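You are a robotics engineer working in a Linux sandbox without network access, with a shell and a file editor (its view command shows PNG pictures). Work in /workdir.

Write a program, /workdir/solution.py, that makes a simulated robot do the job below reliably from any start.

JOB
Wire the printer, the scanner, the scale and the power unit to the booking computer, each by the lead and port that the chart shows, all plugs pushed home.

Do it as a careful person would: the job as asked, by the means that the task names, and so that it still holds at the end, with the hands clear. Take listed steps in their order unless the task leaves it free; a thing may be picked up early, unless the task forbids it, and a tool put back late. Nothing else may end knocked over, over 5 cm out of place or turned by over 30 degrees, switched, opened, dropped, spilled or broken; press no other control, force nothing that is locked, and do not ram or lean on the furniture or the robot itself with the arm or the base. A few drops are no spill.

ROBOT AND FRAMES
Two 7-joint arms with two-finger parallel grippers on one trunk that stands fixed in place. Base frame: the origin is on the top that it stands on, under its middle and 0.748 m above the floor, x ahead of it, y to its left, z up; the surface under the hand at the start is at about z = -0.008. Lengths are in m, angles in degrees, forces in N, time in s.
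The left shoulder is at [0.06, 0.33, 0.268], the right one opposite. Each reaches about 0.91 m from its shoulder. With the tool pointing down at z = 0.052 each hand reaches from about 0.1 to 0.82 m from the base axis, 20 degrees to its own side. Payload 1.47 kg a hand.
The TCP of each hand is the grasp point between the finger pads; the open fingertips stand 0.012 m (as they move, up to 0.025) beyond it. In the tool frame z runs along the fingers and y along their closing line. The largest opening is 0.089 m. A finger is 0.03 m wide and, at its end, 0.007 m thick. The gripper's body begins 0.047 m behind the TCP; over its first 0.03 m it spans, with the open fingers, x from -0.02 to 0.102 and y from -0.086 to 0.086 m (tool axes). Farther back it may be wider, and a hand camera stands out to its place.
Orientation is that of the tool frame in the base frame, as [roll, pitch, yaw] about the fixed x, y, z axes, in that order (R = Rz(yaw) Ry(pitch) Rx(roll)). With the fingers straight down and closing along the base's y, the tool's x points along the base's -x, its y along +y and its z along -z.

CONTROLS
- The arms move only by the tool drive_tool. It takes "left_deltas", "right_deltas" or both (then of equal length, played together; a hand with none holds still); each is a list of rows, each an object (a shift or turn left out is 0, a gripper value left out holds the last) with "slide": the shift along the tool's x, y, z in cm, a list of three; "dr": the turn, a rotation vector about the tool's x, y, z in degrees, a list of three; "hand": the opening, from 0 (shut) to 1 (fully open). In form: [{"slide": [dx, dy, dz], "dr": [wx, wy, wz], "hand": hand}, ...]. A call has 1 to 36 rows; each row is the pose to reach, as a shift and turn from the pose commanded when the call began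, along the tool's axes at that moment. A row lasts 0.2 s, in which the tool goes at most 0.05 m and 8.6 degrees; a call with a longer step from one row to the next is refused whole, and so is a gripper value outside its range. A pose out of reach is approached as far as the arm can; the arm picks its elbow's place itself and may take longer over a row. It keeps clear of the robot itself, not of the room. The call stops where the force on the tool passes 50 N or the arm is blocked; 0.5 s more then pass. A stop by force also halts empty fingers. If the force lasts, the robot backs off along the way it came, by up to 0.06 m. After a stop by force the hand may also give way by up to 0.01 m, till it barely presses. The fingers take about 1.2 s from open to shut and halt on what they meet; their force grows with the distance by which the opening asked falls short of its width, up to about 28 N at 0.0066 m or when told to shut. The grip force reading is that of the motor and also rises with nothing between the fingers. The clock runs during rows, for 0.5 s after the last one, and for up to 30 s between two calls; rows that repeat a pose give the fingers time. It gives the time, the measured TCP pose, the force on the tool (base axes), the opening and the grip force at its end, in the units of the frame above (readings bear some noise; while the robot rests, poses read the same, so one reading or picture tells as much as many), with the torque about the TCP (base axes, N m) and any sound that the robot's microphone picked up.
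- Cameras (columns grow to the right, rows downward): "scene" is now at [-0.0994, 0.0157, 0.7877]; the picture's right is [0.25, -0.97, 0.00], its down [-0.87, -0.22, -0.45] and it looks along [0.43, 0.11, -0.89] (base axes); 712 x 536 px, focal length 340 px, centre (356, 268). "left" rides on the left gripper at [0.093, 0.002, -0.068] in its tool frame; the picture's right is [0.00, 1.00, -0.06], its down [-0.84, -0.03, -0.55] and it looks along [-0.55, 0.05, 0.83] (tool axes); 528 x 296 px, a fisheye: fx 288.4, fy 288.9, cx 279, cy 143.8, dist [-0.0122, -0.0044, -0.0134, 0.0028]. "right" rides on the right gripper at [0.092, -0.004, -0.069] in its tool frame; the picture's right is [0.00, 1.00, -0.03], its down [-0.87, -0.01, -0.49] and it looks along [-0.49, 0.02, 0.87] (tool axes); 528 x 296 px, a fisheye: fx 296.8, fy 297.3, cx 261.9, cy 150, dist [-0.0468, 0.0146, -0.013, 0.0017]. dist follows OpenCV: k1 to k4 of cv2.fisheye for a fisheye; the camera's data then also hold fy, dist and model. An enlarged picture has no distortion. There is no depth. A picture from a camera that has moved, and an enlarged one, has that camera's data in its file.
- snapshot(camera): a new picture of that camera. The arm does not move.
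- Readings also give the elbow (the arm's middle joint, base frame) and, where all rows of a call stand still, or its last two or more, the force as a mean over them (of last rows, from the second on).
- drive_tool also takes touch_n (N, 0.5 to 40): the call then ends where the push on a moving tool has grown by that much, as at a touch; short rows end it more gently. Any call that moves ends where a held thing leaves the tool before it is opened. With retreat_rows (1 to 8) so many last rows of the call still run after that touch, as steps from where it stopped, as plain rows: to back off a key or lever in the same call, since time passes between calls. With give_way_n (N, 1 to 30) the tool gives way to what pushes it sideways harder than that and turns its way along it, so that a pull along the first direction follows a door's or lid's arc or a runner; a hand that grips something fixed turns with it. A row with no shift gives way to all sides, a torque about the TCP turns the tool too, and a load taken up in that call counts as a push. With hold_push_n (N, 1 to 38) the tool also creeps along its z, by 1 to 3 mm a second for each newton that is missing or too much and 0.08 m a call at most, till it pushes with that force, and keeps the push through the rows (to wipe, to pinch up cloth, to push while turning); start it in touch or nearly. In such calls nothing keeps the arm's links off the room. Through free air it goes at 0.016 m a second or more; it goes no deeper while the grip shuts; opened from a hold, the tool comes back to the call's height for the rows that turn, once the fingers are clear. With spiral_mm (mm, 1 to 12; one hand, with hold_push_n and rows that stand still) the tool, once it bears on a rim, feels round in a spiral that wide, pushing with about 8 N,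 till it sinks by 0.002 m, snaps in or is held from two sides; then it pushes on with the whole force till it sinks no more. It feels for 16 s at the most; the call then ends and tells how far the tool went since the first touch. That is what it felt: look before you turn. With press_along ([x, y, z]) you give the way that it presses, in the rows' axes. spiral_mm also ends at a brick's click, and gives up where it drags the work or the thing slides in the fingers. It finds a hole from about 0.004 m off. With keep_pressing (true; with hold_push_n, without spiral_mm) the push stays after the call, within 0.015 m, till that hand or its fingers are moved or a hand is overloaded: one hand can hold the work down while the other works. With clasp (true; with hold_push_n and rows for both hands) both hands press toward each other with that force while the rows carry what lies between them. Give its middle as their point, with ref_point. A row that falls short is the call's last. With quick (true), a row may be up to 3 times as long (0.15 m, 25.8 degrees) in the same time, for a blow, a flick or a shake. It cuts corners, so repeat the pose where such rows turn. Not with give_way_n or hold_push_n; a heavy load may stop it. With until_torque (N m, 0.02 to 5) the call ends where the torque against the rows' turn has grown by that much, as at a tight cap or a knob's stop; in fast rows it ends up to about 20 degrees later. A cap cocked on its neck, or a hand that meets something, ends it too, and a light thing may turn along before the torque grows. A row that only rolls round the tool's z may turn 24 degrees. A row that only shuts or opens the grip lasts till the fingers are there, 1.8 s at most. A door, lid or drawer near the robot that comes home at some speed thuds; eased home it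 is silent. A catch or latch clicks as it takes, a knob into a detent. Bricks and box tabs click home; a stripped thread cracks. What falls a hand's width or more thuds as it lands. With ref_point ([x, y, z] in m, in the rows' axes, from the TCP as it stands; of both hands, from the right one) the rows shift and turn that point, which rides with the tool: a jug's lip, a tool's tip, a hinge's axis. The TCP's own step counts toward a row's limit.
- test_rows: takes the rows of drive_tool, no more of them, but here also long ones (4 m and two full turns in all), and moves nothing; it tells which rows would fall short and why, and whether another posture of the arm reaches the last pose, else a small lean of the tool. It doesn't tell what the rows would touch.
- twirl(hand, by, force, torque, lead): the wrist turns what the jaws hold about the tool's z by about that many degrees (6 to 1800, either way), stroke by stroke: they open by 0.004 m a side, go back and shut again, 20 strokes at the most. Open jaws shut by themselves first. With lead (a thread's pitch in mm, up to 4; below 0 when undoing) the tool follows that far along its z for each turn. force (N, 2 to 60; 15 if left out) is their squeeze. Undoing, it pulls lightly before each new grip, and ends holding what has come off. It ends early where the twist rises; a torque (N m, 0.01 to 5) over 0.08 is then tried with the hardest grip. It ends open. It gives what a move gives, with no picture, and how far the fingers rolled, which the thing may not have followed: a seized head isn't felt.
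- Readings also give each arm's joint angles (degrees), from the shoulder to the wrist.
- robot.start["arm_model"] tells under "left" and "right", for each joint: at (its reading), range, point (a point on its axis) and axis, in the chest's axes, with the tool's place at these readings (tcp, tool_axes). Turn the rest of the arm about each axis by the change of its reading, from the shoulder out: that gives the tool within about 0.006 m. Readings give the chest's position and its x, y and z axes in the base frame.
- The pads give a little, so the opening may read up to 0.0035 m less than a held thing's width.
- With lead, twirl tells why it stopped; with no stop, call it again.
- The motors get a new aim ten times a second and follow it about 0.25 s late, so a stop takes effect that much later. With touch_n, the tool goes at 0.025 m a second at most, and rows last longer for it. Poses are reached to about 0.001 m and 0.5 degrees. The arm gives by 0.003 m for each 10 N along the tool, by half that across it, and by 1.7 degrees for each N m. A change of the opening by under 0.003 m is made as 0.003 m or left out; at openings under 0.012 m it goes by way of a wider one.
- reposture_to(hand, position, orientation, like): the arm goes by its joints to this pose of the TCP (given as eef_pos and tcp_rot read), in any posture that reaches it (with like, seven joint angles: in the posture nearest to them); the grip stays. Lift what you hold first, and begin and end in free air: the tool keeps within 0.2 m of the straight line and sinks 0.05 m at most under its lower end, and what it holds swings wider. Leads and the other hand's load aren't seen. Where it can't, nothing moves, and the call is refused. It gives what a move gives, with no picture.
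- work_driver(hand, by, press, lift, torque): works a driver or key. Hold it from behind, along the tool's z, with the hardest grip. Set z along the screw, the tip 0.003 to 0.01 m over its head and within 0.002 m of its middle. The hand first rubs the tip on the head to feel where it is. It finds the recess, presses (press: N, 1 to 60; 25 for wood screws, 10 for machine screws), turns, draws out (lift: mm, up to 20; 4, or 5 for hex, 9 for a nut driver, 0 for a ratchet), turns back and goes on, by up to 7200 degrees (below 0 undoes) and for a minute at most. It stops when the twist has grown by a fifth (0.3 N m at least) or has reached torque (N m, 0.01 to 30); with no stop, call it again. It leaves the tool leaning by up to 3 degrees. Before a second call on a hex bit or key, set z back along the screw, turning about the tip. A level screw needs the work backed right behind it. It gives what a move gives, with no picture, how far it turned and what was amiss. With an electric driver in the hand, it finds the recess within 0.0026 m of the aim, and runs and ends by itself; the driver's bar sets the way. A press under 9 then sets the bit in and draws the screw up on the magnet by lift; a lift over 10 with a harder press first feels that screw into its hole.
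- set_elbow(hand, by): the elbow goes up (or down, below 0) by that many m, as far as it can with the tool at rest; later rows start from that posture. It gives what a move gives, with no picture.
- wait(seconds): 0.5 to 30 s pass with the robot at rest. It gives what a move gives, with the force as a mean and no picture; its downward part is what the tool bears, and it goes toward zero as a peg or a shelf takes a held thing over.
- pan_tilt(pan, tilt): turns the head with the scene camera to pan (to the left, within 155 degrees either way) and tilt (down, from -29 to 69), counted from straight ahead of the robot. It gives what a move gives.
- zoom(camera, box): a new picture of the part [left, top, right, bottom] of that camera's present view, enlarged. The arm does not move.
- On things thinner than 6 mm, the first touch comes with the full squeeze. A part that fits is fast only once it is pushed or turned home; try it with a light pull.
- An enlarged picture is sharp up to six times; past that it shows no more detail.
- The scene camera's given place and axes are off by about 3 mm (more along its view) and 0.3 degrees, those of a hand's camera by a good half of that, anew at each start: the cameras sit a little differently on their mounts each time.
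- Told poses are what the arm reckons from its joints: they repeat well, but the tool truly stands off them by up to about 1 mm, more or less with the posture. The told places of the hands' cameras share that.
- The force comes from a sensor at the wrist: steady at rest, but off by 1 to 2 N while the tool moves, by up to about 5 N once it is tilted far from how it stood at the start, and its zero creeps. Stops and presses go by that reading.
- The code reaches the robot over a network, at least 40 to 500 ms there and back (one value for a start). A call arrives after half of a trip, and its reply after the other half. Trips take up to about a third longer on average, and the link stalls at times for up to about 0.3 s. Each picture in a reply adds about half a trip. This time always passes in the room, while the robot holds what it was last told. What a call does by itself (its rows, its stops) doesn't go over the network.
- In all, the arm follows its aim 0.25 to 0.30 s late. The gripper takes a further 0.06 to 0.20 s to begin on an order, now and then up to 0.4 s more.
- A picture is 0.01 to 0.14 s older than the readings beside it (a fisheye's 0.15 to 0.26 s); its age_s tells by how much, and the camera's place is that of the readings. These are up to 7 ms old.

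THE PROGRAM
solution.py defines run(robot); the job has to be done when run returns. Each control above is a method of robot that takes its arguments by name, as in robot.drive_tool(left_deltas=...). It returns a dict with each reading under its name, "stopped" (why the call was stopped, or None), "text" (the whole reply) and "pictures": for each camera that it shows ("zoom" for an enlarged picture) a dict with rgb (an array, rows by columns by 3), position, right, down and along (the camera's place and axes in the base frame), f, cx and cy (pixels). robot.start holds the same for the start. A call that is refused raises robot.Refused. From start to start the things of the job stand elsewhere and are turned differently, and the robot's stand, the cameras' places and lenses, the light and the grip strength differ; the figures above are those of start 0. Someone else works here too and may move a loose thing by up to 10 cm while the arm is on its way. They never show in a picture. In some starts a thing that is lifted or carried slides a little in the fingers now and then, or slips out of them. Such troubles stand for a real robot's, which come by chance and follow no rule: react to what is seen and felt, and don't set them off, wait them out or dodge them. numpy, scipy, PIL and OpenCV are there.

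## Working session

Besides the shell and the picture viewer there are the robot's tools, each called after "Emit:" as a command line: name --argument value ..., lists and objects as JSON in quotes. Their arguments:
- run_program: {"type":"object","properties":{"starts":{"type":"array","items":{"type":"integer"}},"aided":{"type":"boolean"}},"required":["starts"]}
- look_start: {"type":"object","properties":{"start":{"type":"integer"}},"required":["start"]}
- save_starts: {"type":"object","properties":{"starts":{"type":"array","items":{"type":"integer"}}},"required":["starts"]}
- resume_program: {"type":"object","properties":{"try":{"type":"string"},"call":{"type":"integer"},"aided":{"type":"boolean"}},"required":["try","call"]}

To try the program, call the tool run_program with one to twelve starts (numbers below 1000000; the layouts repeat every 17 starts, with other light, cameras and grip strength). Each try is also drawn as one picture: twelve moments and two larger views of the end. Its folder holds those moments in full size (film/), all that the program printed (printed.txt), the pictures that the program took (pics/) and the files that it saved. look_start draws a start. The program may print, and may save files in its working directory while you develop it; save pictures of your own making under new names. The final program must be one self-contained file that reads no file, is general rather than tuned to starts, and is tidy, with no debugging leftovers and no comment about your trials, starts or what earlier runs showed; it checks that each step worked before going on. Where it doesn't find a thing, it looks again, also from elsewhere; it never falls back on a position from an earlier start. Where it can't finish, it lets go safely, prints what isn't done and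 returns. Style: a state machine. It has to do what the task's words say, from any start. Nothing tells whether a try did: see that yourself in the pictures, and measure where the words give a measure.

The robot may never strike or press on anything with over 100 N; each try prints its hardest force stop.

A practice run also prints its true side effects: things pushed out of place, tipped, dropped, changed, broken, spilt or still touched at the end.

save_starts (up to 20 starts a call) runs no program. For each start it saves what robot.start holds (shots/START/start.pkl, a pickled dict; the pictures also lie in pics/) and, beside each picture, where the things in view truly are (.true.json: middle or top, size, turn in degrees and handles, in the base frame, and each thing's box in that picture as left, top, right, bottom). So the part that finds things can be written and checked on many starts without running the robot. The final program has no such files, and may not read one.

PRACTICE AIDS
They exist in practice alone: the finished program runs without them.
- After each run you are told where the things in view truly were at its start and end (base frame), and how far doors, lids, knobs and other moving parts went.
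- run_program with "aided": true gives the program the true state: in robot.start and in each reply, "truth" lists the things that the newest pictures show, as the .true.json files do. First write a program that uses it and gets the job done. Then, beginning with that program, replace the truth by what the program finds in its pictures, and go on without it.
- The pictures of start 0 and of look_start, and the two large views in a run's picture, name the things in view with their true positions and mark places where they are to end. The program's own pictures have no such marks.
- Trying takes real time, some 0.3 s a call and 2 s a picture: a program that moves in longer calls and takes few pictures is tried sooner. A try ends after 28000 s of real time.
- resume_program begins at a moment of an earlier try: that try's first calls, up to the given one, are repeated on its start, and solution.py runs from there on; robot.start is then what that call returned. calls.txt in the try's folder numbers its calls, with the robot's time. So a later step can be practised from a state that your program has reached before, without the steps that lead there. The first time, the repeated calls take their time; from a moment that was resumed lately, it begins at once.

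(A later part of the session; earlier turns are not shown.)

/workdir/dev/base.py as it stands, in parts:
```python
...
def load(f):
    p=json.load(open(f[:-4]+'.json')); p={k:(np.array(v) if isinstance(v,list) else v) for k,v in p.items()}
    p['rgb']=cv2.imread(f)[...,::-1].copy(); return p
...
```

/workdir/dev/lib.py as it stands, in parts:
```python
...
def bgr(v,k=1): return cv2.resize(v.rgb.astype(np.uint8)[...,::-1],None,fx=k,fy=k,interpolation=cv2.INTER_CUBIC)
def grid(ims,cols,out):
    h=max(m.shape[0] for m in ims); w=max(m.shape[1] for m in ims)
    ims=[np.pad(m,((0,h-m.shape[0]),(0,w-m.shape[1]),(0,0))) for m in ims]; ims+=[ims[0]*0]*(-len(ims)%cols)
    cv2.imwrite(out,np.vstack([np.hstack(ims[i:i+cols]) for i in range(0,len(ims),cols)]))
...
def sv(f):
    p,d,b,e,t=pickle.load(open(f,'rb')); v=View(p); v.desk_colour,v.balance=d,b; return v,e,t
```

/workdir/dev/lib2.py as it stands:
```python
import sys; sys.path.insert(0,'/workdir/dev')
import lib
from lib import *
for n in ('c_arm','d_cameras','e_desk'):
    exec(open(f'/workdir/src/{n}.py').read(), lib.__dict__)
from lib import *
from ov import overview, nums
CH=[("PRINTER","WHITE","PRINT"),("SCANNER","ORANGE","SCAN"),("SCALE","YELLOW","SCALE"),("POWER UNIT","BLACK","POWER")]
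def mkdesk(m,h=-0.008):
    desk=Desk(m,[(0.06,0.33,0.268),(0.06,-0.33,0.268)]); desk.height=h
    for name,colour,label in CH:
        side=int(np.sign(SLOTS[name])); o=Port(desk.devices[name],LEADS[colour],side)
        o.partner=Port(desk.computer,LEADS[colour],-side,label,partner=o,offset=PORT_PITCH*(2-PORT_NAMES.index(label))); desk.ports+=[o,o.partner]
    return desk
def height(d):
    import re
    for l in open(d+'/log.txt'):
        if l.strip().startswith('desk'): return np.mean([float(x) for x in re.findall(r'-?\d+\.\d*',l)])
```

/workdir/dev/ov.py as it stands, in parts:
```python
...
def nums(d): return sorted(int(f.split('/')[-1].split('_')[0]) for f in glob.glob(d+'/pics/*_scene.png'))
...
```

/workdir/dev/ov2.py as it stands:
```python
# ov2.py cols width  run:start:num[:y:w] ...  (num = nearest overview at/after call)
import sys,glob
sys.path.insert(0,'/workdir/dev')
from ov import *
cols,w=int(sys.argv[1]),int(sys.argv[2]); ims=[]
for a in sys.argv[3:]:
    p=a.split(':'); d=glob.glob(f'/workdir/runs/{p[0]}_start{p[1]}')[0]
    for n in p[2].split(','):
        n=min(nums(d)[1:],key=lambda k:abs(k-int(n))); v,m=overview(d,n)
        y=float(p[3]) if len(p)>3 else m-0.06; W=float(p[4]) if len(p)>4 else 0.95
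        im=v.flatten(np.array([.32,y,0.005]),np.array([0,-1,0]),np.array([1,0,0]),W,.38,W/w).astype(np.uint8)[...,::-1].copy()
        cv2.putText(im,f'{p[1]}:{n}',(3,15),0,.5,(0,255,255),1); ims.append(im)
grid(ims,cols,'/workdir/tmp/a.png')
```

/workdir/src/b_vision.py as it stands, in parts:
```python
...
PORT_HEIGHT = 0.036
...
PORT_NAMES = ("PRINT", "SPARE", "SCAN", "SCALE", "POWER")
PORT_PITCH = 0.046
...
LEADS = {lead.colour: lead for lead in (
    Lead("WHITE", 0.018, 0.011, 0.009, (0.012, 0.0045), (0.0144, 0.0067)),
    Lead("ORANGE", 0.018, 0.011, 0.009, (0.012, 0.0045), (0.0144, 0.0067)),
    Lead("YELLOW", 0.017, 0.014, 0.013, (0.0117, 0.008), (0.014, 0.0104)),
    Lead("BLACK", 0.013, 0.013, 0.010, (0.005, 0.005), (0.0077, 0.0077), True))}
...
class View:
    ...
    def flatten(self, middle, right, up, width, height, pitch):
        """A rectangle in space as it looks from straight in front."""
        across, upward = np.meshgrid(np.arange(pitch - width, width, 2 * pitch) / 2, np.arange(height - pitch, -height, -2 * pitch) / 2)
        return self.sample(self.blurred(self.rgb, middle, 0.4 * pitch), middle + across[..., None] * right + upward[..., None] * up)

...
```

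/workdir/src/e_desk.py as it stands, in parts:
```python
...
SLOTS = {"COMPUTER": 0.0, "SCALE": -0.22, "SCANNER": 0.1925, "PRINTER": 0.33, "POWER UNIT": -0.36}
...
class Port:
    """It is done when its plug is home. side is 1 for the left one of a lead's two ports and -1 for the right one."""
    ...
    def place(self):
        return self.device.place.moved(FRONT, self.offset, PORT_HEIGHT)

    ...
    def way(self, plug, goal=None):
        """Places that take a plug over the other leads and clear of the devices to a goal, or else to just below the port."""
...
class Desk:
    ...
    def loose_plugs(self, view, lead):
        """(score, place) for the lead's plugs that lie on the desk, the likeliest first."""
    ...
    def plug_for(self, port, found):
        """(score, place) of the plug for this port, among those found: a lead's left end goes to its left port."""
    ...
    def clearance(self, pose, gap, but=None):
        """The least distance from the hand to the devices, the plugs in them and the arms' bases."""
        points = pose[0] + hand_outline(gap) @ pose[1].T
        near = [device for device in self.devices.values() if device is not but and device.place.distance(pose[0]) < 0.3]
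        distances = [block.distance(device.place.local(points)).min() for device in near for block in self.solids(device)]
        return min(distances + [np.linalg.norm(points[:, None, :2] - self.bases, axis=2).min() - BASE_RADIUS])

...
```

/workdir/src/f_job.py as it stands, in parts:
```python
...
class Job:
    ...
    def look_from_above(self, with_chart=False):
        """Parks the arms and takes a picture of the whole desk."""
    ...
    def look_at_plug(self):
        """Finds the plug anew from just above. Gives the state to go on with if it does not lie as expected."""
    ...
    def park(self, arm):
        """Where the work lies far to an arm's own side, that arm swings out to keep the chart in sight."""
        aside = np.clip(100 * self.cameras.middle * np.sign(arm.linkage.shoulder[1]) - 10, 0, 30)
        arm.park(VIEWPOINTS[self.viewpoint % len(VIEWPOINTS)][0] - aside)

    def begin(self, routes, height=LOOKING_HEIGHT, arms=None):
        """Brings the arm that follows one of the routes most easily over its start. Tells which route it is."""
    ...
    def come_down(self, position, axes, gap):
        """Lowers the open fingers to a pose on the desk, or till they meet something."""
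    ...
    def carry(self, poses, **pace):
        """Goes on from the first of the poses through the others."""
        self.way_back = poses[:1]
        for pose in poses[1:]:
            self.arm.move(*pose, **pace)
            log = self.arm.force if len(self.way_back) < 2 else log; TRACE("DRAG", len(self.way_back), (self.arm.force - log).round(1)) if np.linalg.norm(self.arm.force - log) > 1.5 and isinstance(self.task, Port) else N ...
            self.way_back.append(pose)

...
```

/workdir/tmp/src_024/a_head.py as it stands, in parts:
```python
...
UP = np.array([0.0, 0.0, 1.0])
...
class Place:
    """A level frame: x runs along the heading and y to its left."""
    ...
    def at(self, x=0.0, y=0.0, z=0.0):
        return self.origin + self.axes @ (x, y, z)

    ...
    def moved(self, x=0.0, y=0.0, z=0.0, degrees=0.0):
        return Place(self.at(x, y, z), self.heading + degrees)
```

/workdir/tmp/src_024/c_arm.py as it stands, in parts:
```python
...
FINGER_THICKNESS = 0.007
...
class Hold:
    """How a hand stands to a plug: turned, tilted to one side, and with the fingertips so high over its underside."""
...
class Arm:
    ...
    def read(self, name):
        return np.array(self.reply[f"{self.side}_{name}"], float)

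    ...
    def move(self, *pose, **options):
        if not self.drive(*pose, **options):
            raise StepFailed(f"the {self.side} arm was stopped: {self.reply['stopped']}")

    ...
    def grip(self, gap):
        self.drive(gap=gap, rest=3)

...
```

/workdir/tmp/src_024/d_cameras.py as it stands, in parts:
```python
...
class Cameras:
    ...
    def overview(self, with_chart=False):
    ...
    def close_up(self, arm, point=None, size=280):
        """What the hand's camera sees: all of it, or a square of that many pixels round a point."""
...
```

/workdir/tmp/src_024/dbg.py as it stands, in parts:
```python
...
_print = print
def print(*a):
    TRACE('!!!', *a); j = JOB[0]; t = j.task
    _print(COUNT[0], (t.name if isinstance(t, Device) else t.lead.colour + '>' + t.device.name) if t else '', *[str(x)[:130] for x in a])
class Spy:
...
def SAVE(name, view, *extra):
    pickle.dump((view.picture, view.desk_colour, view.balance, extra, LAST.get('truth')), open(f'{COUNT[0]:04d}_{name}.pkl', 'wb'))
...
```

View /workdir/tmp/a.png

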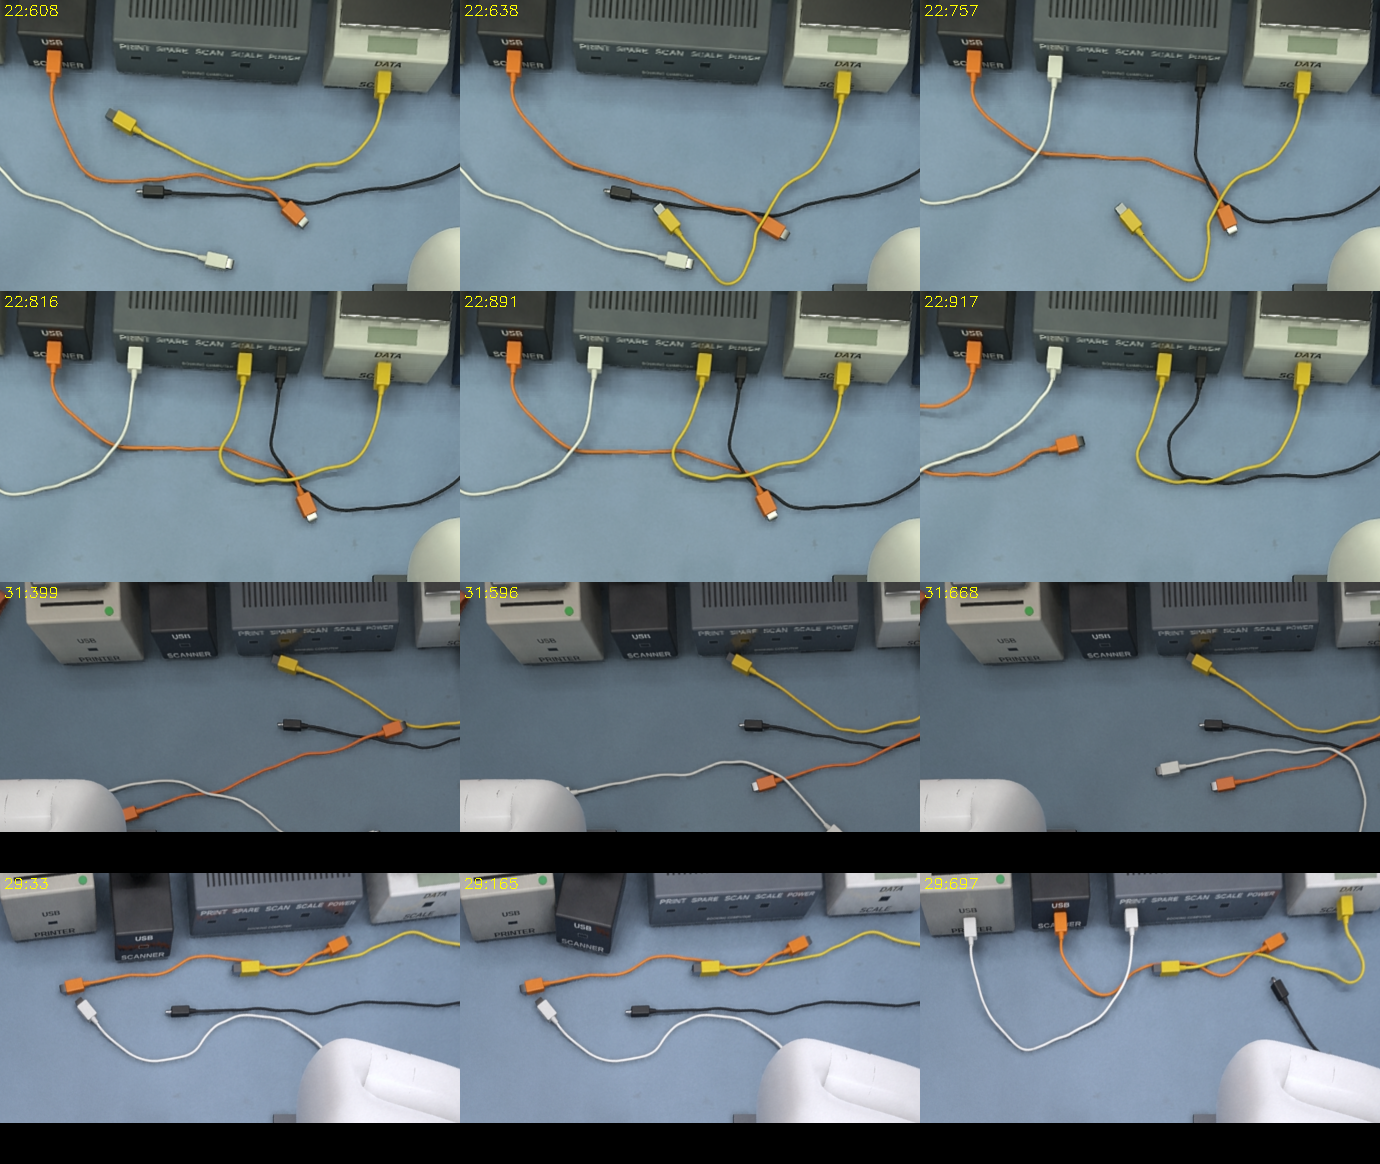

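```bash
cd /workdir; N=3000 python dev/lg.py 026 28 0 10000; python dev/ov.py 026 28; grep -n "neck" -A2 runs/026_start28/log.txt | cut -c1-260 | head -24; grep -n "seated SCANNER" -B2 runs/026_start28/log.txt | cut -c1-260
```

```text
== 28 (layout 11) L0 R0 PORT ORANGE COMPUTER False True | PORT YELLOW SCALE False True | PORT ORANGE SCANNER False True | PORT WHITE PRINTER False True | PORT BLACK POWER UNIT False True |  27 COMPUTE: R0 look [-14.9 -2.7] 0.7 |  81 SCALE: R0 look [-14.4 -0.5] 0.2 |  100 SCANNER: L0 look [-12.8 -3] 2.0 | seated SCANNER [-18.6 191.1 0] -1.61 | !SCANNER does not stand against rail | PORT WHITE COMPUTER False True | PORT ORANGE COMPUTER False True | PORT BLACK COMPUTER False True | PORT YELLOW SCALE False True | PORT ORANGE SCANNER False True | PORT WHITE PRINTER False True | PORT BLACK POWER UNIT False True |  127 SCANNER: L0 look [-13.1 -2.8] 1.8 | seated SCANNER [-18.7 191.2 0] -1.61 | !SCANNER does not stand against rail | PORT WHITE COMPUTER False True | PORT ORANGE COMPUTER False True | PORT BLACK COMPUTER False True | PORT YELLOW SCALE False True | PORT ORANGE SCANNER False True | PORT WHITE PRINTER False True | PORT BLACK POWER UNIT False True |  151 SCANNER: L0  167 PRINTER: L1  185 POWER U: R1 PORT WHITE COMPUTER False True | PORT ORANGE COMPUTER False True | PORT BLACK COMPUTER False True | PORT YELLOW SCALE False True | PORT ORANGE SCANNER False True | PORT WHITE PRINTER False True | PORT BLACK POWER UNIT False True | 
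211 W>PRINT: L2 neck 0.0067 | 250 STOP ed; the commanded pose | push NOSNAP 15.4:1 [0.8 -1.1] | PORT WHITE COMPUTER False True | PORT ORANGE COMPUTER False True | PORT BLACK COMPUTER False True | PORT YELLOW SCALE False True | PORT ORANGE SCANNER False True | PORT BLACK POWER UNIT False True | 
260 W>COMPU: L0 neck 0.0063 | push NOSNAP 17.0:41 [0.1 -0.8] | PORT ORANGE COMPUTER False True | PORT BLACK COMPUTER False True | PORT YELLOW SCALE False True | PORT ORANGE SCANNER False True | PORT BLACK POWER UNIT False True | 
303 O>SCANN: R0 neck 0.0067 | push NOSNAP 15.9:40 [0.6 -1.2] | PORT ORANGE COMPUTER False True | PORT BLACK COMPUTER False True | PORT YELLOW SCALE False True | PORT BLACK POWER UNIT False True | 
352 O>COMPU: L0 neck 0.0063 | push NOSNAP 17.3:40 [0.8 -0.7] | PORT BLACK COMPUTER False True | PORT YELLOW SCALE False True | PORT BLACK POWER UNIT False True | 
395 Y>SCALE: R0 neck 0.0063 | push NOSNAP 20.8:40 [0.9 -0.4] | PORT BLACK COMPUTER False True | PORT BLACK POWER UNIT False True | 
437 B>POWER: R2 neck 0.0067 | push NOSNAP 17.2:41 [1.1 -0.5] | PORT BLACK COMPUTER False True | 
479 B>COMPU: R0 neck 0.0063 | push NOSNAP 17.5:42 [0.8 -0.7] | 
522 Y>COMPU: R1 gap 0.0141 | gap 0.0141 | !plug is not squarely in fingers | 
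554 Y>COMPU: L0 plug 0.53 [1 3] 5 T[-0.3 -0.1 1.1] -11.4 90 | tipping 48.0 0.0141 | 
578 Y>COMPU: L0 ahead -6 tips 1.1 | gap 0.0141 | gap 0.0141 | !plug is not squarely in fingers | 
610 Y>COMPU: R0 short:row 5: the arm would meet the robot's body; s | R0 plug 0.46 [1 3] 2 T[1.3 -0.7 1.1] -80.9 90 | tipping -48.0 0.0141 | DRAG 2 [-1.7 1 0.1] | 631 REACH | 
636 Y>COMPU: R0 plug 0.51 [2 2] 2 T[-0.4 1.4 1.1] -165.7 90 | gap 0.0141 | gap 0.0141 | !plug is not squarely in fingers | HEARD ['heard 950 t2861
[782, 783, 786, 809, 911, 935, 996, 1045, 1088, 1137, 1180, 1222, 1264, 1307, 1339, 1363, 1395, 1421, 1452, 1476, 1506, 1530, 1561, 1585, 1615, 1639, 1670, 1694, 1724]
91:   neck 0.0067
92-     250 l [422.3, 375.3, 63.4] e [-35.7, -0.1, -16.0] F [-1.0, -0.8, 0.8] 0.0084 stopped in row 3 (left hand): the arm was blocked; the commanded pose is now the measured one 
93-   push 9.0:-0 9.1:3 8.8:6 8.8:8 9.2:11 9.2:13 9.1:16 9.1:19 9.1:21 9.2:22 9.3:27 9.3:27 9.3:31 9.7:32 10.5:32 12.4:33 13.6:33 15.3:33 15.3:33 15.4:39 15.5:37 15.5:37 15.4:39 15.5:37 15.5:36 15.4:38 15.4:38 15.5:38 15.4:1 [ 0.8 -1.1]
--
104:   neck 0.0063
105-   push 9.0:-0 8.9:2 8.9:7 8.9:8 9.0:13 9.0:13 8.9:16 9.0:21 9.1:22 9.0:25 9.0:25 9.1:29 9.2:31 9.9:32 10.6:32 12.2:32 14.0:32 14.1:33 16.2:33 16.5:35 16.6:36 16.7:39 17.0:41 [ 0.1 -0.8]
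106-293 t1734 release_plug WHITE>COMPUTER
--
115:   neck 0.0067
116-   push 9.0:-0 9.0:5 9.1:5 9.1:6 9.4:9 9.5:10 9.6:12 9.6:13 9.5:15 9.5:16 9.5:18 9.6:20 9.5:20 9.7:23 9.7:24 9.7:26 9.7:27 9.8:29 9.8:31 9.8:32 10.4:33 12.6:32 13.6:32 14.6:33 15.8:33 15.9:36 15.9:37 16.0:40 15.9:40 [ 0.6 -1.2]
117-342 t1808 release_plug ORANGE>SCANNER
--
125:   neck 0.0063
126-   push 9.0:-0 9.1:3 9.3:6 9.3:8 9.2:9 9.3:13 9.3:14 9.4:17 9.4:19 9.3:22 9.4:24 9.5:27 9.6:30 10.2:30 11.0:32 11.7:33 13.0:33 14.4:32 15.5:33 16.7:33 17.2:36 17.2:37 17.3:40 [ 0.8 -0.7]
127-385 t1873 release_plug ORANGE>COMPUTER
--
134:   neck 0.0063
135-   push 13.0:-0 13.1:4 13.1:6 13.1:9 13.1:10 13.1:14 13.0:15 13.1:18 13.2:23 13.2:23 13.2:26 13.2:28 13.5:31 14.0:32 15.5:32 16.4:32 17.1:32 18.6:32 19.7:32 20.6:34 20.7:36 20.8:40 [ 0.9 -0.4]
136-427 t1937 release_plug YELLOW>SCALE
--
142:   neck 0.0067
143-   push 10.0:-0 10.0:5 10.1:5 9.8:9 10.0:10 9.8:15 9.9:16 9.9:18 10.0:21 10.2:24 10.3:24 10.4:29 10.5:30 11.0:31 12.3:32 12.8:31 14.3:32 15.8:31 17.1:33 17.2:36 17.3:38 17.2:41 [ 1.1 -0.5]
144-469 t2002 release_plug BLACK>POWER UNIT
--
35-   look [-12.8  -3. ] 2.0
36-   press -16.4:1/0/0 -16.5:6/0/1 -16.6:13/-0/5 -16.6:19/-0/6 -16.5:25/-0/8 -16.5:28/1/8 -16.5:31/0/7 -16.6:32/-0/4
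37:   seated SCANNER [-18.6 191.1   0. ] -1.61
--
50-   look [-13.1  -2.8] 1.8
51-   press -16.4:0/-0/-0 -16.1:6/2/1 -16.2:13/0/5 -16.2:19/0/6 -16.2:25/0/8 -16.1:26/1/5 -16.2:31/-2/6 -16.4:32/-0/3
52:   seated SCANNER [-18.7 191.2   0. ] -1.61
--
65-   look [-1.2  1.2] -0.6
66-   press 2.9:1/-0/0 2.6:8/-1/4 2.6:15/-1/8 2.6:18/-1/6 2.7:23/-1/7
67:   seated SCANNER [  1.3 192.5   0. ] -1.61
```

```bash
cd /workdir && N=3000 python dev/lg.py 026 28 650 10000 | cut -c1-250; python dev/ov2.py 4 345 026:28:1339,1363,1395,1421,1452,1476,1506,1530:-0.03:0.42; grep -n "tipping" -A6 runs/026_start28/log.txt | cut -c1-300 | head -40
```

```text
== 28 (layout 11) HEARD ['heard: thud'] | 
667 Y>COMPU: L0 plug 0.52 [0 -1] -5 T[-1.2 2 1.1] -153.6 90 | tipping 48.0 0.0141 | 
691 Y>COMPU: R0 plug 0.52 [-2 -0] -6 T[0.6 1 1.1] -148.2 90 | gap 0.0141 | gap 0.0141 | !plug is not squarely in fingers | 
721 Y>COMPU: R0 plug 0.5 [-0 2] 1 T[0.3 0.8 1.1] -160.4 90 | tipping -48.0 0.0141 | DRAG 2 [-1 1.9 0.1] | 
745 Y>COMPU: L0 plug 0.51 [1 3] 5 T[-0.3 0.2 1.1] -163.2 90 | gap 0.0141 | gap 0.0141 | !plug is not squarely in fingers | 
776 Y>COMPU: L0 plug 0.47 [0 1] -1 T[-1.6 0.1 1.1] -154.1 90 | tipping 48.0 0.0141 | 
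800 Y>COMPU: R0 plug 0.56 [-2 2] -2 T[0.7 -1.3 1.1] -149.6 90 | gap 0.0141 | gap 0.0141 | !plug is not squarely in fingers | 
830 Y>COMPU: R0 plug 0.47 [-0 4] 4 T[0.1 -1 1.1] -162.4 90 | tipping -48.0 0.0141 | DRAG 2 [-1 1.6 -0.1] | 
854 Y>COMPU: L0 plug 0.47 [1 1] 0 T[-1.3 1.6 1.1] -158.6 90 | gap 0.0141 | gap 0.0141 | !plug is not squarely in fingers | 
885 Y>COMPU: L0 plug 0.42 [-2 2] -2 T[1.2 -1.1 1.1] -149.6 90 | tipping 48.0 0.0141 | 
909 Y>COMPU: R0 plug 0.56 [-2 1] -1 T[0.7 -0.5 1.1] -146.0 90 | gap 0.0141 | gap 0.0141 | !plug is not squarely in fingers | 
939 Y>COMPU: R0 short:row 5: the arm would meet the other arm; shor | R0 short:row 5: the arm would meet the other arm; shor | R7f short:row 4: the arm would meet the other arm; shor | !neither arm gets there | !YELLOW lead at COMPUTER. |  950 t2861
169:   tipping 48.0 0.0141
170-571 t2178 choose 
171-   options YC11.7/0.55
172-578 t2184 approach_plug YELLOW>COMPUTER
173-   begin left 0 0.01 [  49.  -30.    3.  137.    2.   72. -108.]
174-   plug 0.55 [1. 2.] 5 
175-582 t2193 fetch_plug YELLOW>COMPUTER
--
189:   tipping -48.0 0.0141
190-   DRAG 2 [-1.7  1.   0.1]
191-629 t2283 choose 
192-     631 r [116.9, 6.2, 270.0] e [0.8, -0.4, -172.7] F [-0.9, 0.5, 0.5] 0.0199  ['right hand out of reach, approached as far as the arm can: row 1 (row 1: the arm would meet the other arm; short by 0.017 m and 0.0 degrees)']
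193-   options YC15.2/0.48
194-636 t2289 approach_plug YELLOW>COMPUTER
195-   begin right 0 0.02 [  72.  -34.    1.  141.    1.   73. -132.]
--
211:   tipping 48.0 0.0141
212-684 t2385 choose 
213-   options YC14.9/0.51
214-691 t2392 approach_plug YELLOW>COMPUTER
215-   begin right 0 0.01 [  61.  -11.   -3.  121.   -0.   69. -108.]
216-   plug 0.52 [-2. -0.] -6 T[0.6 1.  1.1] -148.2 90
217-695 t2401 fetch_plug YELLOW>COMPUTER
--
229:   tipping -48.0 0.0141
230-   DRAG 2 [-1.   1.9  0.1]
231-738 t2481 choose 
232-   options YC18.1/0.55
233-745 t2488 approach_plug YELLOW>COMPUTER
234-   begin left 0 0.01 [  64.  -19.    7.  129.    2.   70. -108.]
235-   plug 0.51 [1. 3.] 5 T[-0.3  0.2  1.1] -163.2 90
--
248:   tipping 48.0 0.0141
249-793 t2581 choose 
250-   options YC21.3/0.52
251-800 t2588 approach_plug YELLOW>COMPUTER
252-   begin right 0 0.01 [  65.  -10.   -7.  120.   -1.   69. -102.]
253-   plug 0.56 [-2.  2.] -2 T[ 0.7 -1.3  1.1] -149.6 90
254-804 t2597 fetch_plug YELLOW>COMPUTER
--
```

View /workdir/tmp/a.png

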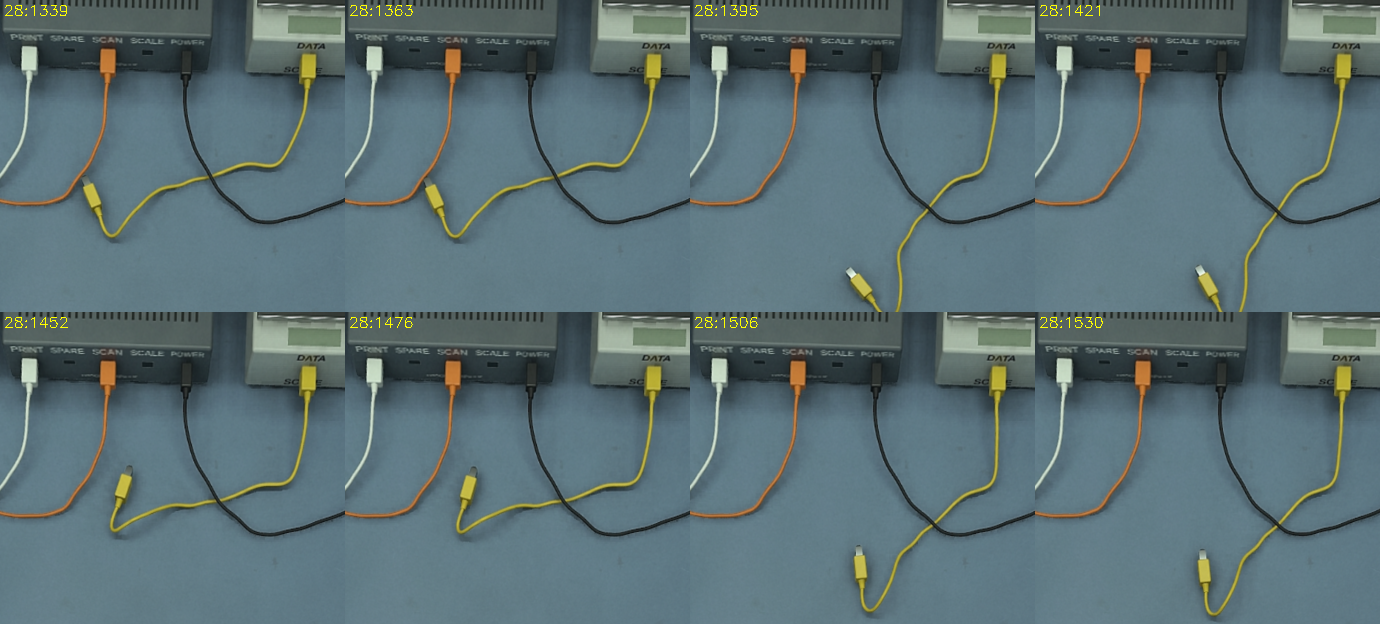

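```bash
cd /workdir && cat dev/exp.py src/t_common.py; grep -n "calibrate\|desk \[" runs/025_start28/log.txt; python - <<'E'
import pickle,glob
for f in ['0643_plug','0654_held','0733_plug','0557_plug']:
    t=pickle.load(open(f'/workdir/runs/025_start28/{f}.pkl','rb'))[4]
    print([x for x in t if x['name']=='yellow plug'])
E
grep -h "T\[" runs/0*/log.txt | awk '{print $NF}' | sort | uniq -c; grep -H "^   tilt\|gap 0.014\|gap 0.011" runs/0*/log.txt | grep -v "02[56]_start28" | cut -c1-100
```

```text
import sys
s=''.join(open(f'/workdir/src/{n}.py').read()+'\n' for n in('a_head','dbg','b_vision','c_arm','d_cameras','e_desk','f_job'))+open(sys.argv[1]).read()
compile(s,'s','exec'); open('/workdir/solution.py','w').write(s)
class T:
    def __init__(s,robot):
        s.robot=robot; s.arms=[Arm(robot,h) for h in('left','right')]
        for a in s.arms: a.park()
    def begin(s,route,arms=None,flip=None):
        route=[(np.array([*route[0][0][:2],max(TRAVEL_HEIGHT,route[0][0][2])]),route[0][1])]+route
        c=[(a.linkage.route_strain(q,route),i,q) for i,a in enumerate(s.arms) if arms is None or a.side in arms for q in a.linkage.postures(*route[0]) if flip is None or (q[5]<0)==flip]
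        for cost,i,q in sorted(c,key=lambda t:t[0])[:4]:
            if cost==np.inf: break
            a=s.arms[i]; s.arms[1-i].park(); print('cost',round(cost,2))
            if a.take_posture(q) and a.can_follow(route[1:]): return a
        raise StepFailed('no posture')
    def snap(s,a,name):
        r=s.robot.snapshot(camera=a if isinstance(a,str) else a.side); pickle.dump(r,open(name+'.pkl','wb')); return r
    def zoom(s,a,P,k,name):
        v=s.robot.start['pictures'][a.side]; p0=np.array(s.robot.start[a.side+'_eef_pos']); R0=Rotation.from_euler('xyz',s.robot.start[a.side+'_tcp_rot'],degrees=True).as_matrix()
        p,R=a.pose; Q=p0+R0@R.T@(P-p)-v['position']; x,y,z=Q@v['right'],Q@v['down'],Q@v['along']; r=np.hypot(x,y); d=np.arctan2(r,z)/r
        u,w=v['cx']+v['f']*x*d,v['cy']+v['f']*y*d; h=264/k; u=np.clip(u,h,528-h); w=np.clip(w,h,296-h)
        r=s.robot.zoom(camera=a.side,box=[int(u-h),int(w-h),int(u+h),int(w+h)]); pickle.dump(r,open(name+'.pkl','wb')); return r
7:   calibrate left 0.79 [-0.  -2.1  2.6]
9:   calibrate right 0.8 [-0.   0.4  2.1]
10:   desk [-0.0077 -0.0082]
[{'name': 'yellow plug', 'centre': [0.248, 0.093, 0.003], 'size': [0.017, 0.014, 0.051], 'yaw': -27.0, 'tilt': 90, 'foot_top_z': [-0.008, 0.014]}, {'name': 'yellow plug', 'centre': [0.4, -0.188, 0.028], 'size': [0.017, 0.014, 0.051], 'yaw': -91.0, 'tilt': 90, 'foot_top_z': [0.021, 0.035]}]
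[{'name': 'yellow plug', 'centre': [0.253, 0.104, 0.003], 'size': [0.017, 0.014, 0.051], 'yaw': -29.0, 'tilt': 90, 'foot_top_z': [-0.008, 0.013]}, {'name': 'yellow plug', 'centre': [0.4, -0.188, 0.028], 'size': [0.017, 0.014, 0.051], 'yaw': -92.0, 'tilt': 90, 'foot_top_z': [0.021, 0.035]}]
[{'name': 'yellow plug', 'centre': [0.095, -0.043, 0.001], 'size': [0.017, 0.014, 0.051], 'yaw': -6.0, 'tilt': 90, 'foot_top_z': [-0.008, 0.01]}, {'name': 'yellow plug', 'centre': [0.4, -0.188, 0.028], 'size': [0.017, 0.014, 0.051], 'yaw': -91.0, 'tilt': 90, 'foot_top_z': [0.021, 0.035]}]
[{'name': 'yellow plug', 'centre': [0.392, 0.135, -0.001], 'size': [0.017, 0.014, 0.051], 'yaw': -18.0, 'tilt': 90, 'foot_top_z': [-0.008, 0.006]}, {'name': 'yellow plug', 'centre': [0.4, -0.188, 0.028], 'size': [0.017, 0.014, 0.051], 'yaw': -92.0, 'tilt': 90, 'foot_top_z': [0.021, 0.035]}]
      1 101
      1 63
      2 64
      2 65
      1 71
      1 78
      1 79
      2 82
      1 86
      1 87
     50 90
      1 91
      1 93
      1 95
runs/019_start21/log.txt:   gap 0.0113
runs/019_start24/log.txt:   gap 0.0148
runs/019_start24/log.txt:   gap 0.0148
runs/019_start24/log.txt:   gap 0.0148
runs/019_start24/log.txt:   gap 0.0144
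runs/022_start23/log.txt:   tilt 13 gap 0.0196 tips 4.5
runs/022_start23/log.txt:   tilt -13 gap 0.0179 tips 3.7
runs/022_start23/log.txt:   tilt 17 gap 0.0179 tips 4.5
runs/023_start32/log.txt:   gap 0.0112
```

```bash
cd /workdir && cat > src/t_quick.py <<'E'
NAMES={'COMPUTER':'booking computer','PRINTER':'waybill printer','SCANNER':'desk scanner','SCALE':'desk scale','POWER UNIT':'power unit'}
CH=[("PRINTER","WHITE","PRINT"),("SCANNER","ORANGE","SCAN"),("SCALE","YELLOW","SCALE"),("POWER UNIT","BLACK","POWER")]
def quick(robot,height,errors,cls=Job):
    job=cls(Spy(robot)); desk=job.desk; JOB[0]=job
    desk.height=height; job.cameras.errors={k:np.array(v)/1000 for k,v in zip(('left','right'),errors)}
    for name,colour,label in CH:
        side=int(np.sign(SLOTS[name])); o=Port(desk.devices[name],LEADS[colour],side)
        o.partner=Port(desk.computer,LEADS[colour],-side,label,partner=o,offset=PORT_PITCH*(2-PORT_NAMES.index(label))); desk.ports+=[o,o.partner]
    for a in job.arms: job.park(a)
    truth=job.robot.snapshot(camera='scene')['truth']
    for name,d in desk.devices.items():
        t=next(t for t in truth if t['name']==NAMES[name]); d.place=Place(np.array([*t['centre'][:2],height]),t['yaw']+90); d.done=True
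    desk.row=desk.computer.place
    job.look_from_above()
    for p in desk.ports: p.pushed=p.filled
    return job
def go(job,state):
    job.survey=state; job.run()
def loose(job,colour):
    t=[t for t in job.robot.snapshot(camera=job.arm.side)['truth'] if t['name']==colour.lower()+' plug']
    return [(x['centre'],x['yaw'],round(1000*np.ptp(x['foot_top_z']))) for x in t if x['centre'][0]<0.385]
E
cat src/t_quick.py - > tmp/x1.py <<'E'
def run(robot):
    job=quick(robot,-0.008,[(0,-2.1,2.6),(0,.4,2.1)]); desk=job.desk
    port=next(p for p in desk.ports if not p.filled); lead=port.lead
    for tip in (55,-55):
      try:
        job.look_from_above(); job.task=port
        job.plug=desk.plug_for(port,desk.loose_plugs(desk.view,lead))[1]
        a=port.partner.place
        goal=Place(a.at(-0.06,0,-PORT_HEIGHT),a.heading+110).moved(0.30)
        opening=lead.height+0.006; tips=(opening/2+FINGER_THICKNESS)*abs(np.sin(np.radians(tip)))+0.0015
        def route(h):
            t=Hold(h.degrees,tip,tips); w=port.way(job.plug,goal)
            return [h.at(p) for p in w[:-1]]+[t.at(w[-2]),t.at(goal)]
        hs=[Hold(d,tips=0.008) for d in (0,180)]
        _print('clear',[desk.clearance(route(h)[-1],opening) for h in hs])
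        h=hs[job.begin([route(h) for h in hs])]; job.look_at_plug()
        *poses,end=route(h); job.come_down(*poses[0],lead.opening); job.arm.grip(0.0); _print('gap',job.arm.gap,loose(job,'yellow'))
        if job.arm.gap>0.016: job.arm.grip(0.026); break
        job.carry(poses,step=0.008,turn_step=4.0,touch_n=10); job.arm.move(*end,touch_n=8); _print('down',loose(job,'yellow')); SAVE('a',job.cameras.close_up(job.arm)); job.cameras.overview()
        job.arm.grip(opening); _print('open',loose(job,'yellow')); SAVE('b',job.cameras.close_up(job.arm))
        job.arm.move(job.arm.aim[0]-0.007*end[1][:,2],step=0.002); _print('7mm',loose(job,'yellow')); SAVE('c',job.cameras.close_up(job.arm))
        job.arm.move(job.arm.aim[0]-0.03*end[1][:,2],step=0.004); _print('off',loose(job,'yellow')); SAVE('d',job.cameras.close_up(job.arm))
      except StepFailed as e: _print(e)
    job.look_from_above()
E
python dev/exp.py tmp/x1.py
```

```text
(no output)
```

Emit:
resume_program --try "025_start28" --call 722 --aided true

```text
start 28: the program crashed; ended at 1249 s after 4 calls; force stops 0; side effects: none; picture: runs/027_start28/film.png
truly, at the start (base frame, m): white lead middle [0.164, 0.122, -0.005]; white plug middle [0.235, 0.321, -0.002], turned 14.0 degrees; white plug middle [0.18, -0.078, -0.002], turned -142.0 degrees; orange lead middle [0.292, 0.166, -0.005]; orange plug middle [0.305, 0.356, -0.002], turned -29.0 degrees; orange plug middle [0.314, -0.026, -0.002], turned 157.0 degrees; yellow lead middle [0.346, -0.072, -0.004]; yellow plug middle [0.388, 0.122, -0.001], turned -26.0 degrees; yellow plug middle [0.325, -0.271, -0.001], turned 165.0 degrees; black lead middle [0.25, -0.107, -0.004]; black plug middle [0.255, 0.138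, -0.001], turned -5.0 degrees; black plug middle [0.25, -0.351, -0.001], turned -179.0 degrees; desk scanner middle [0.406, 0.244, 0.075], turned -90.0 degrees; desk scale middle [0.445, -0.187, 0.028], turned -95.0 degrees; waybill printer middle [0.422, 0.406, 0.048], turned -111.0 degrees; booking computer middle [0.474, 0.045, 0.024], turned -92.0 degrees
truly, at the end (base frame, m): white lead middle [0.303, 0.263, 0.009]; white plug middle [0.414, 0.374, 0.028], turned -91.0 degrees; white plug middle [0.408, 0.139, 0.028], turned -92.0 degrees; orange lead middle [0.305, 0.15, 0.01]; orange plug middle [0.411, 0.238, 0.028], turned -92.0 degrees; orange plug middle [0.405, 0.047, 0.028], turned -92.0 degrees; yellow lead middle [0.218, -0.132, 0.007]; yellow plug middle [0.09, -0.05, 0.001], turned -7.0 degrees; yellow plug middle [0.4, -0.188, 0.028], turned -92.0 degrees; black lead middle [0.289, -0.179, 0.009]; black plug middle [0.402, -0.045, 0.028], turned -92.0 degrees; black plug middle [0.394, -0.323, 0.028], turned -92.0 degrees
Traceback (most recent call last):
  File "solution.py", line 1874, in run
    job=quick(robot,-0.008,[(0,-2.1,2.6),(0,.4,2.1)]); desk=job.desk
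  File "solution.py", line 1863, in quick
    t=next(t for t in truth if t['name']==NAMES[name]); d.place=Place(np.array([*t['centre'][:2],height]),t['yaw']+90); d.done=True
StopIteration
```

```bash
cd /workdir && python - <<'E'
for p in ('src/t_quick.py','tmp/x1.py'):
    s=open(p).read()
    i=s.index("    for a in job.arms: job.park(a)"); j=s.index("    desk.row=")
    s=s[:i]+"""    job.look_from_above()
    for d in desk.devices.values(): d.place=Place(d.place.origin+np.array([*errors[2],0])/1000,d.place.heading); d.done=True
"""+s[j:]
    s=s.replace("(0,.4,2.1)]","(0,.4,2.1),(-13.5,-2)]")
    open(p,'w').write(s)
E
python dev/exp.py tmp/x1.py
```

```text
(no output)
```

Emit:
resume_program --try "025_start28" --call 722 --aided true

```text
start 28: the program ran to its end; ended at 1385 s after 96 calls; force stops 0; side effects: none; picture: runs/028_start28/film.png
truly, at the start (base frame, m): white lead middle [0.164, 0.122, -0.005]; white plug middle [0.235, 0.321, -0.002], turned 14.0 degrees; white plug middle [0.18, -0.078, -0.002], turned -142.0 degrees; orange lead middle [0.292, 0.166, -0.005]; orange plug middle [0.305, 0.356, -0.002], turned -29.0 degrees; orange plug middle [0.314, -0.026, -0.002], turned 157.0 degrees; yellow lead middle [0.346, -0.072, -0.004]; yellow plug middle [0.388, 0.122, -0.001], turned -26.0 degrees; yellow plug middle [0.325, -0.271, -0.001], turned 165.0 degrees; black lead middle [0.25, -0.107, -0.004]; black plug middle [0.255, 0.138, -0.001], turned -5.0 degrees; black plug middle [0.25, -0.351, -0.001], turned -179.0 degrees; desk scanner middle [0.406, 0.244, 0.075], turned -90.0 degrees; desk scale middle [0.445, -0.187, 0.028], turned -95.0 degrees; waybill printer middle [0.422, 0.406, 0.048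], turned -111.0 degrees; booking computer middle [0.474, 0.045, 0.024], turned -92.0 degrees
truly, at the end (base frame, m): white lead middle [0.303, 0.264, 0.009]; white plug middle [0.414, 0.374, 0.028], turned -91.0 degrees; white plug middle [0.408, 0.139, 0.028], turned -92.0 degrees; orange lead middle [0.305, 0.15, 0.009]; orange plug middle [0.411, 0.238, 0.028], turned -92.0 degrees; orange plug middle [0.405, 0.047, 0.028], turned -92.0 degrees; yellow lead middle [0.267, -0.074, 0.007]; yellow plug middle [0.247, 0.081, 0.001], turned -69.0 degrees; yellow plug middle [0.4, -0.188, 0.028], turned -92.0 degrees; black lead middle [0.288, -0.178, 0.009]; black plug middle [0.402, -0.045, 0.028], turned -92.0 degrees; black plug middle [0.394, -0.323, 0.028], turned -92.0 degrees
clear [0.0, 0.0]
gap 0.0141 [([0.089, -0.05, 0.001], -64.0, 17)]
down [([0.258, 0.1, 0.008], 18.0, 22)]
open [([0.257, 0.102, 0.008], 9.0, 25)]
7mm [([0.262, 0.104, 0.01], 6.0, 27)]
off [([0.285, 0.112, 0.027], 3.0, 26)]
clear [0.10088742258137934, 0.10088742258137932]
gap 0.0141 [([0.264, 0.101, 0.006], -140.0, 29)]
down [([0.253, 0.096, 0.011], -144.0, 28)]
open [([0.255, 0.095, 0.01], -150.0, 35)]
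7mm [([0.25, 0.092, 0.014], -151.0, 35)]
a pose is out of the left arm's reach
```

```bash
cd /workdir && python dev/ov.py 028 28; ls runs/028_start28/*.pkl; python - <<'E'
import sys; sys.path.insert(0,'/workdir/dev')
from lib2 import *
d='/workdir/runs/028_start28'; ims=[]
for f in sorted(glob.glob(d+'/*_[abcd].pkl'))[:8]:
    v,_,_=sv(f); ims.append(cv2.resize(bgr(v)[0:296,130:426],(340,340)))
while len(ims)%4: ims.append(ims[0]*0)
for n in nums(d)[-4:]:
    v,m=overview(d,n); ims.append(v.flatten(np.array([.27,0.0,0.005]),np.array([0,-1,0]),np.array([1,0,0]),.45,.4,.45/340).astype(np.uint8)[...,::-1].copy())
grid(ims,4,'/workdir/tmp/a.png')
E
```

```text
[783, 784, 787, 791, 795, 821, 837, 862, 876]
runs/028_start28/0016_plug.pkl
runs/028_start28/0034_a.pkl
runs/028_start28/0041_b.pkl
runs/028_start28/0044_c.pkl
runs/028_start28/0047_d.pkl
runs/028_start28/0058_plug.pkl
runs/028_start28/0075_a.pkl
runs/028_start28/0082_b.pkl
runs/028_start28/0085_c.pkl
```

View /workdir/tmp/a.png

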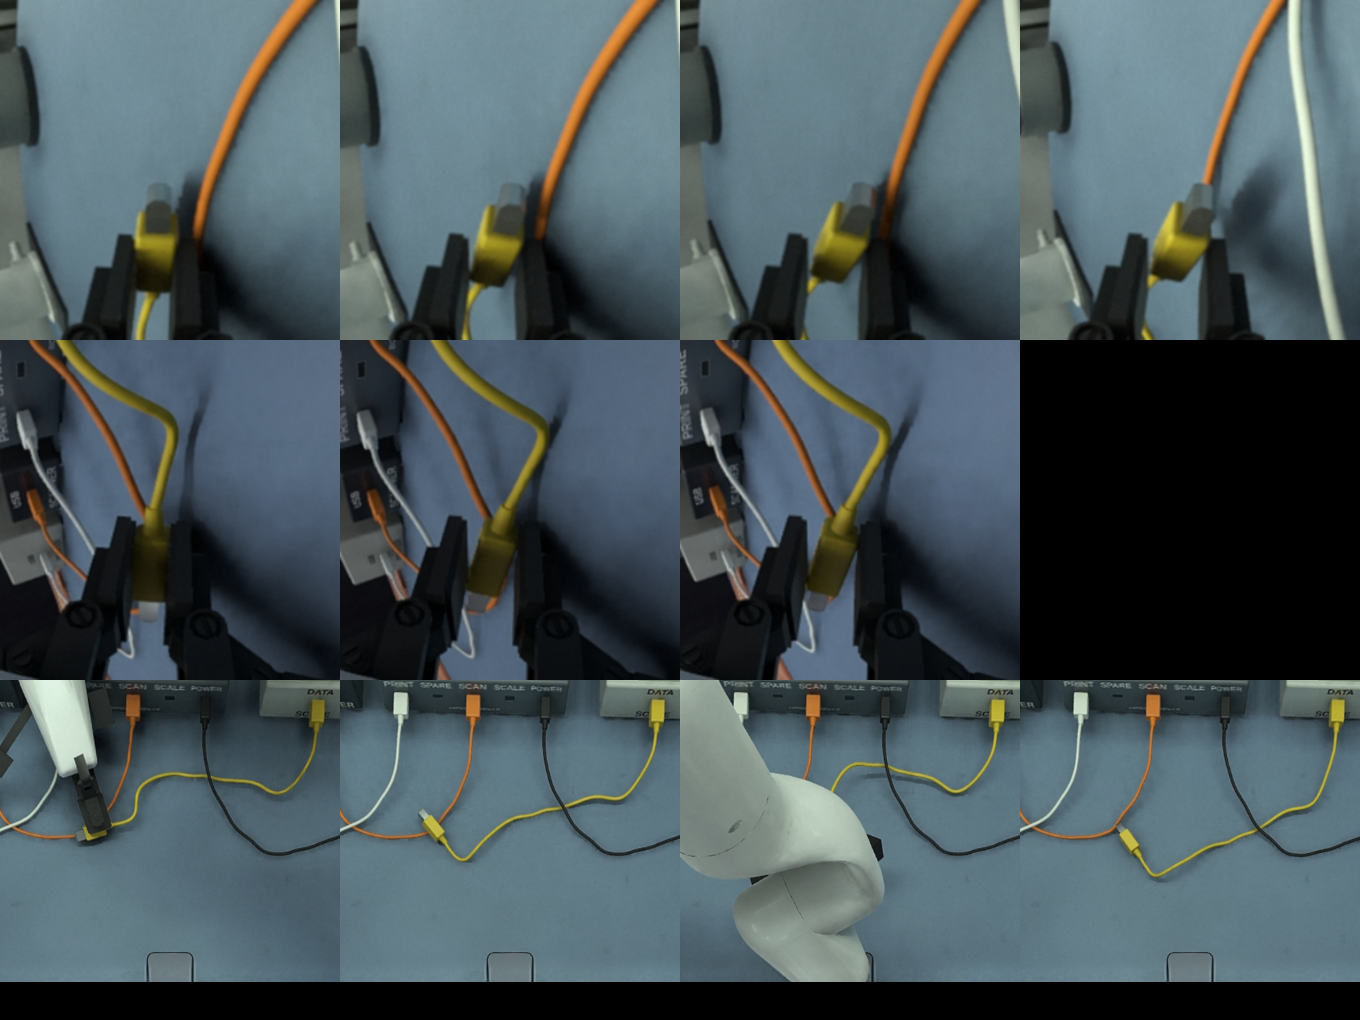

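```bash
cd /workdir && cat src/t_quick.py - > tmp/x1.py <<'E'
def run(robot):
    job=quick(robot,-0.008,[(0,-2.1,2.6),(0,.4,2.1),(-13.5,-2)]); desk=job.desk
    port=next(p for p in desk.ports if not p.filled); lead=port.lead
    for tip in (0,48,-48):
      try:
        job.look_from_above(); job.task=port
        job.plug=desk.plug_for(port,desk.loose_plugs(desk.view,lead))[1]
        a=port.partner.place
        goal=Place(a.at(-0.06,0,-PORT_HEIGHT),a.heading+122).moved(0.30)
        opening=lead.opening; tips=(opening/2+FINGER_THICKNESS)*abs(np.sin(np.radians(tip)))+0.0015 if tip else 0.006
        def route(h):
            t=Hold(h.degrees,tip,tips); w=port.way(job.plug,goal.moved(z=0.008))
            return [h.at(p) for p in w]+[t.at(goal.moved(0.05))]
        hs=[Hold(d,tips=0.006) for d in (0,180)]
        _print('clear',[desk.clearance(route(h)[-1],opening) for h in hs])
        h=hs[job.begin([route(h) for h in hs])]; job.look_at_plug(); arm=job.arm
        *poses,end=route(h); job.come_down(*poses[0],lead.opening); arm.grip(0.0); _print('gap',arm.gap,loose(job,'yellow'))
        if arm.gap>0.016: arm.grip(0.026); break
        job.carry(poses,step=0.008,turn_step=4.0,touch_n=10); arm.move(rest=2); free=arm.force; fs=[]
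        for k in range(30):
            goal=goal.moved(0.004); arm.move(*h.at(goal.moved(z=0.008)),rest=2); fs.append(round(float(np.linalg.norm(arm.force-free)),1))
            if fs[-1]>1.5: break
        _print(fs); job.cameras.overview(); goal=goal.moved(-0.012)
        end=Hold(h.degrees,tip,tips).at(goal)
        arm.move(end[0]+0.008*UP,end[1],turn_step=4.0); arm.move(*end,touch_n=8); _print('down',loose(job,'yellow'))
        arm.grip(opening); _print('open',loose(job,'yellow')); SAVE('b',job.cameras.close_up(job.arm))
        arm.move(arm.aim[0]-0.025*end[1][:,2]*(1,1,0 if tip else 1),step=0.004); _print('off',loose(job,'yellow')); SAVE('d',job.cameras.close_up(job.arm))
      except StepFailed as e: _print(e)
    job.look_from_above()
E
python dev/exp.py tmp/x1.py; cat > tmp/t20.py <<'E'
import sys; sys.path.insert(0,'/workdir/dev')
from lib2 import *
d=glob.glob(f'/workdir/runs/{sys.argv[1]}_*')[0]; ims=[]
for n in nums(d)[-int(sys.argv[2]):]:
    v,m=overview(d,n); ims.append(v.flatten(np.array([.25,0.0,0.005]),np.array([0,-1,0]),np.array([1,0,0]),.5,.4,.5/300).astype(np.uint8)[...,::-1].copy())
grid(ims,4,'/workdir/tmp/a.png')
E
```

```text
(no output)
```

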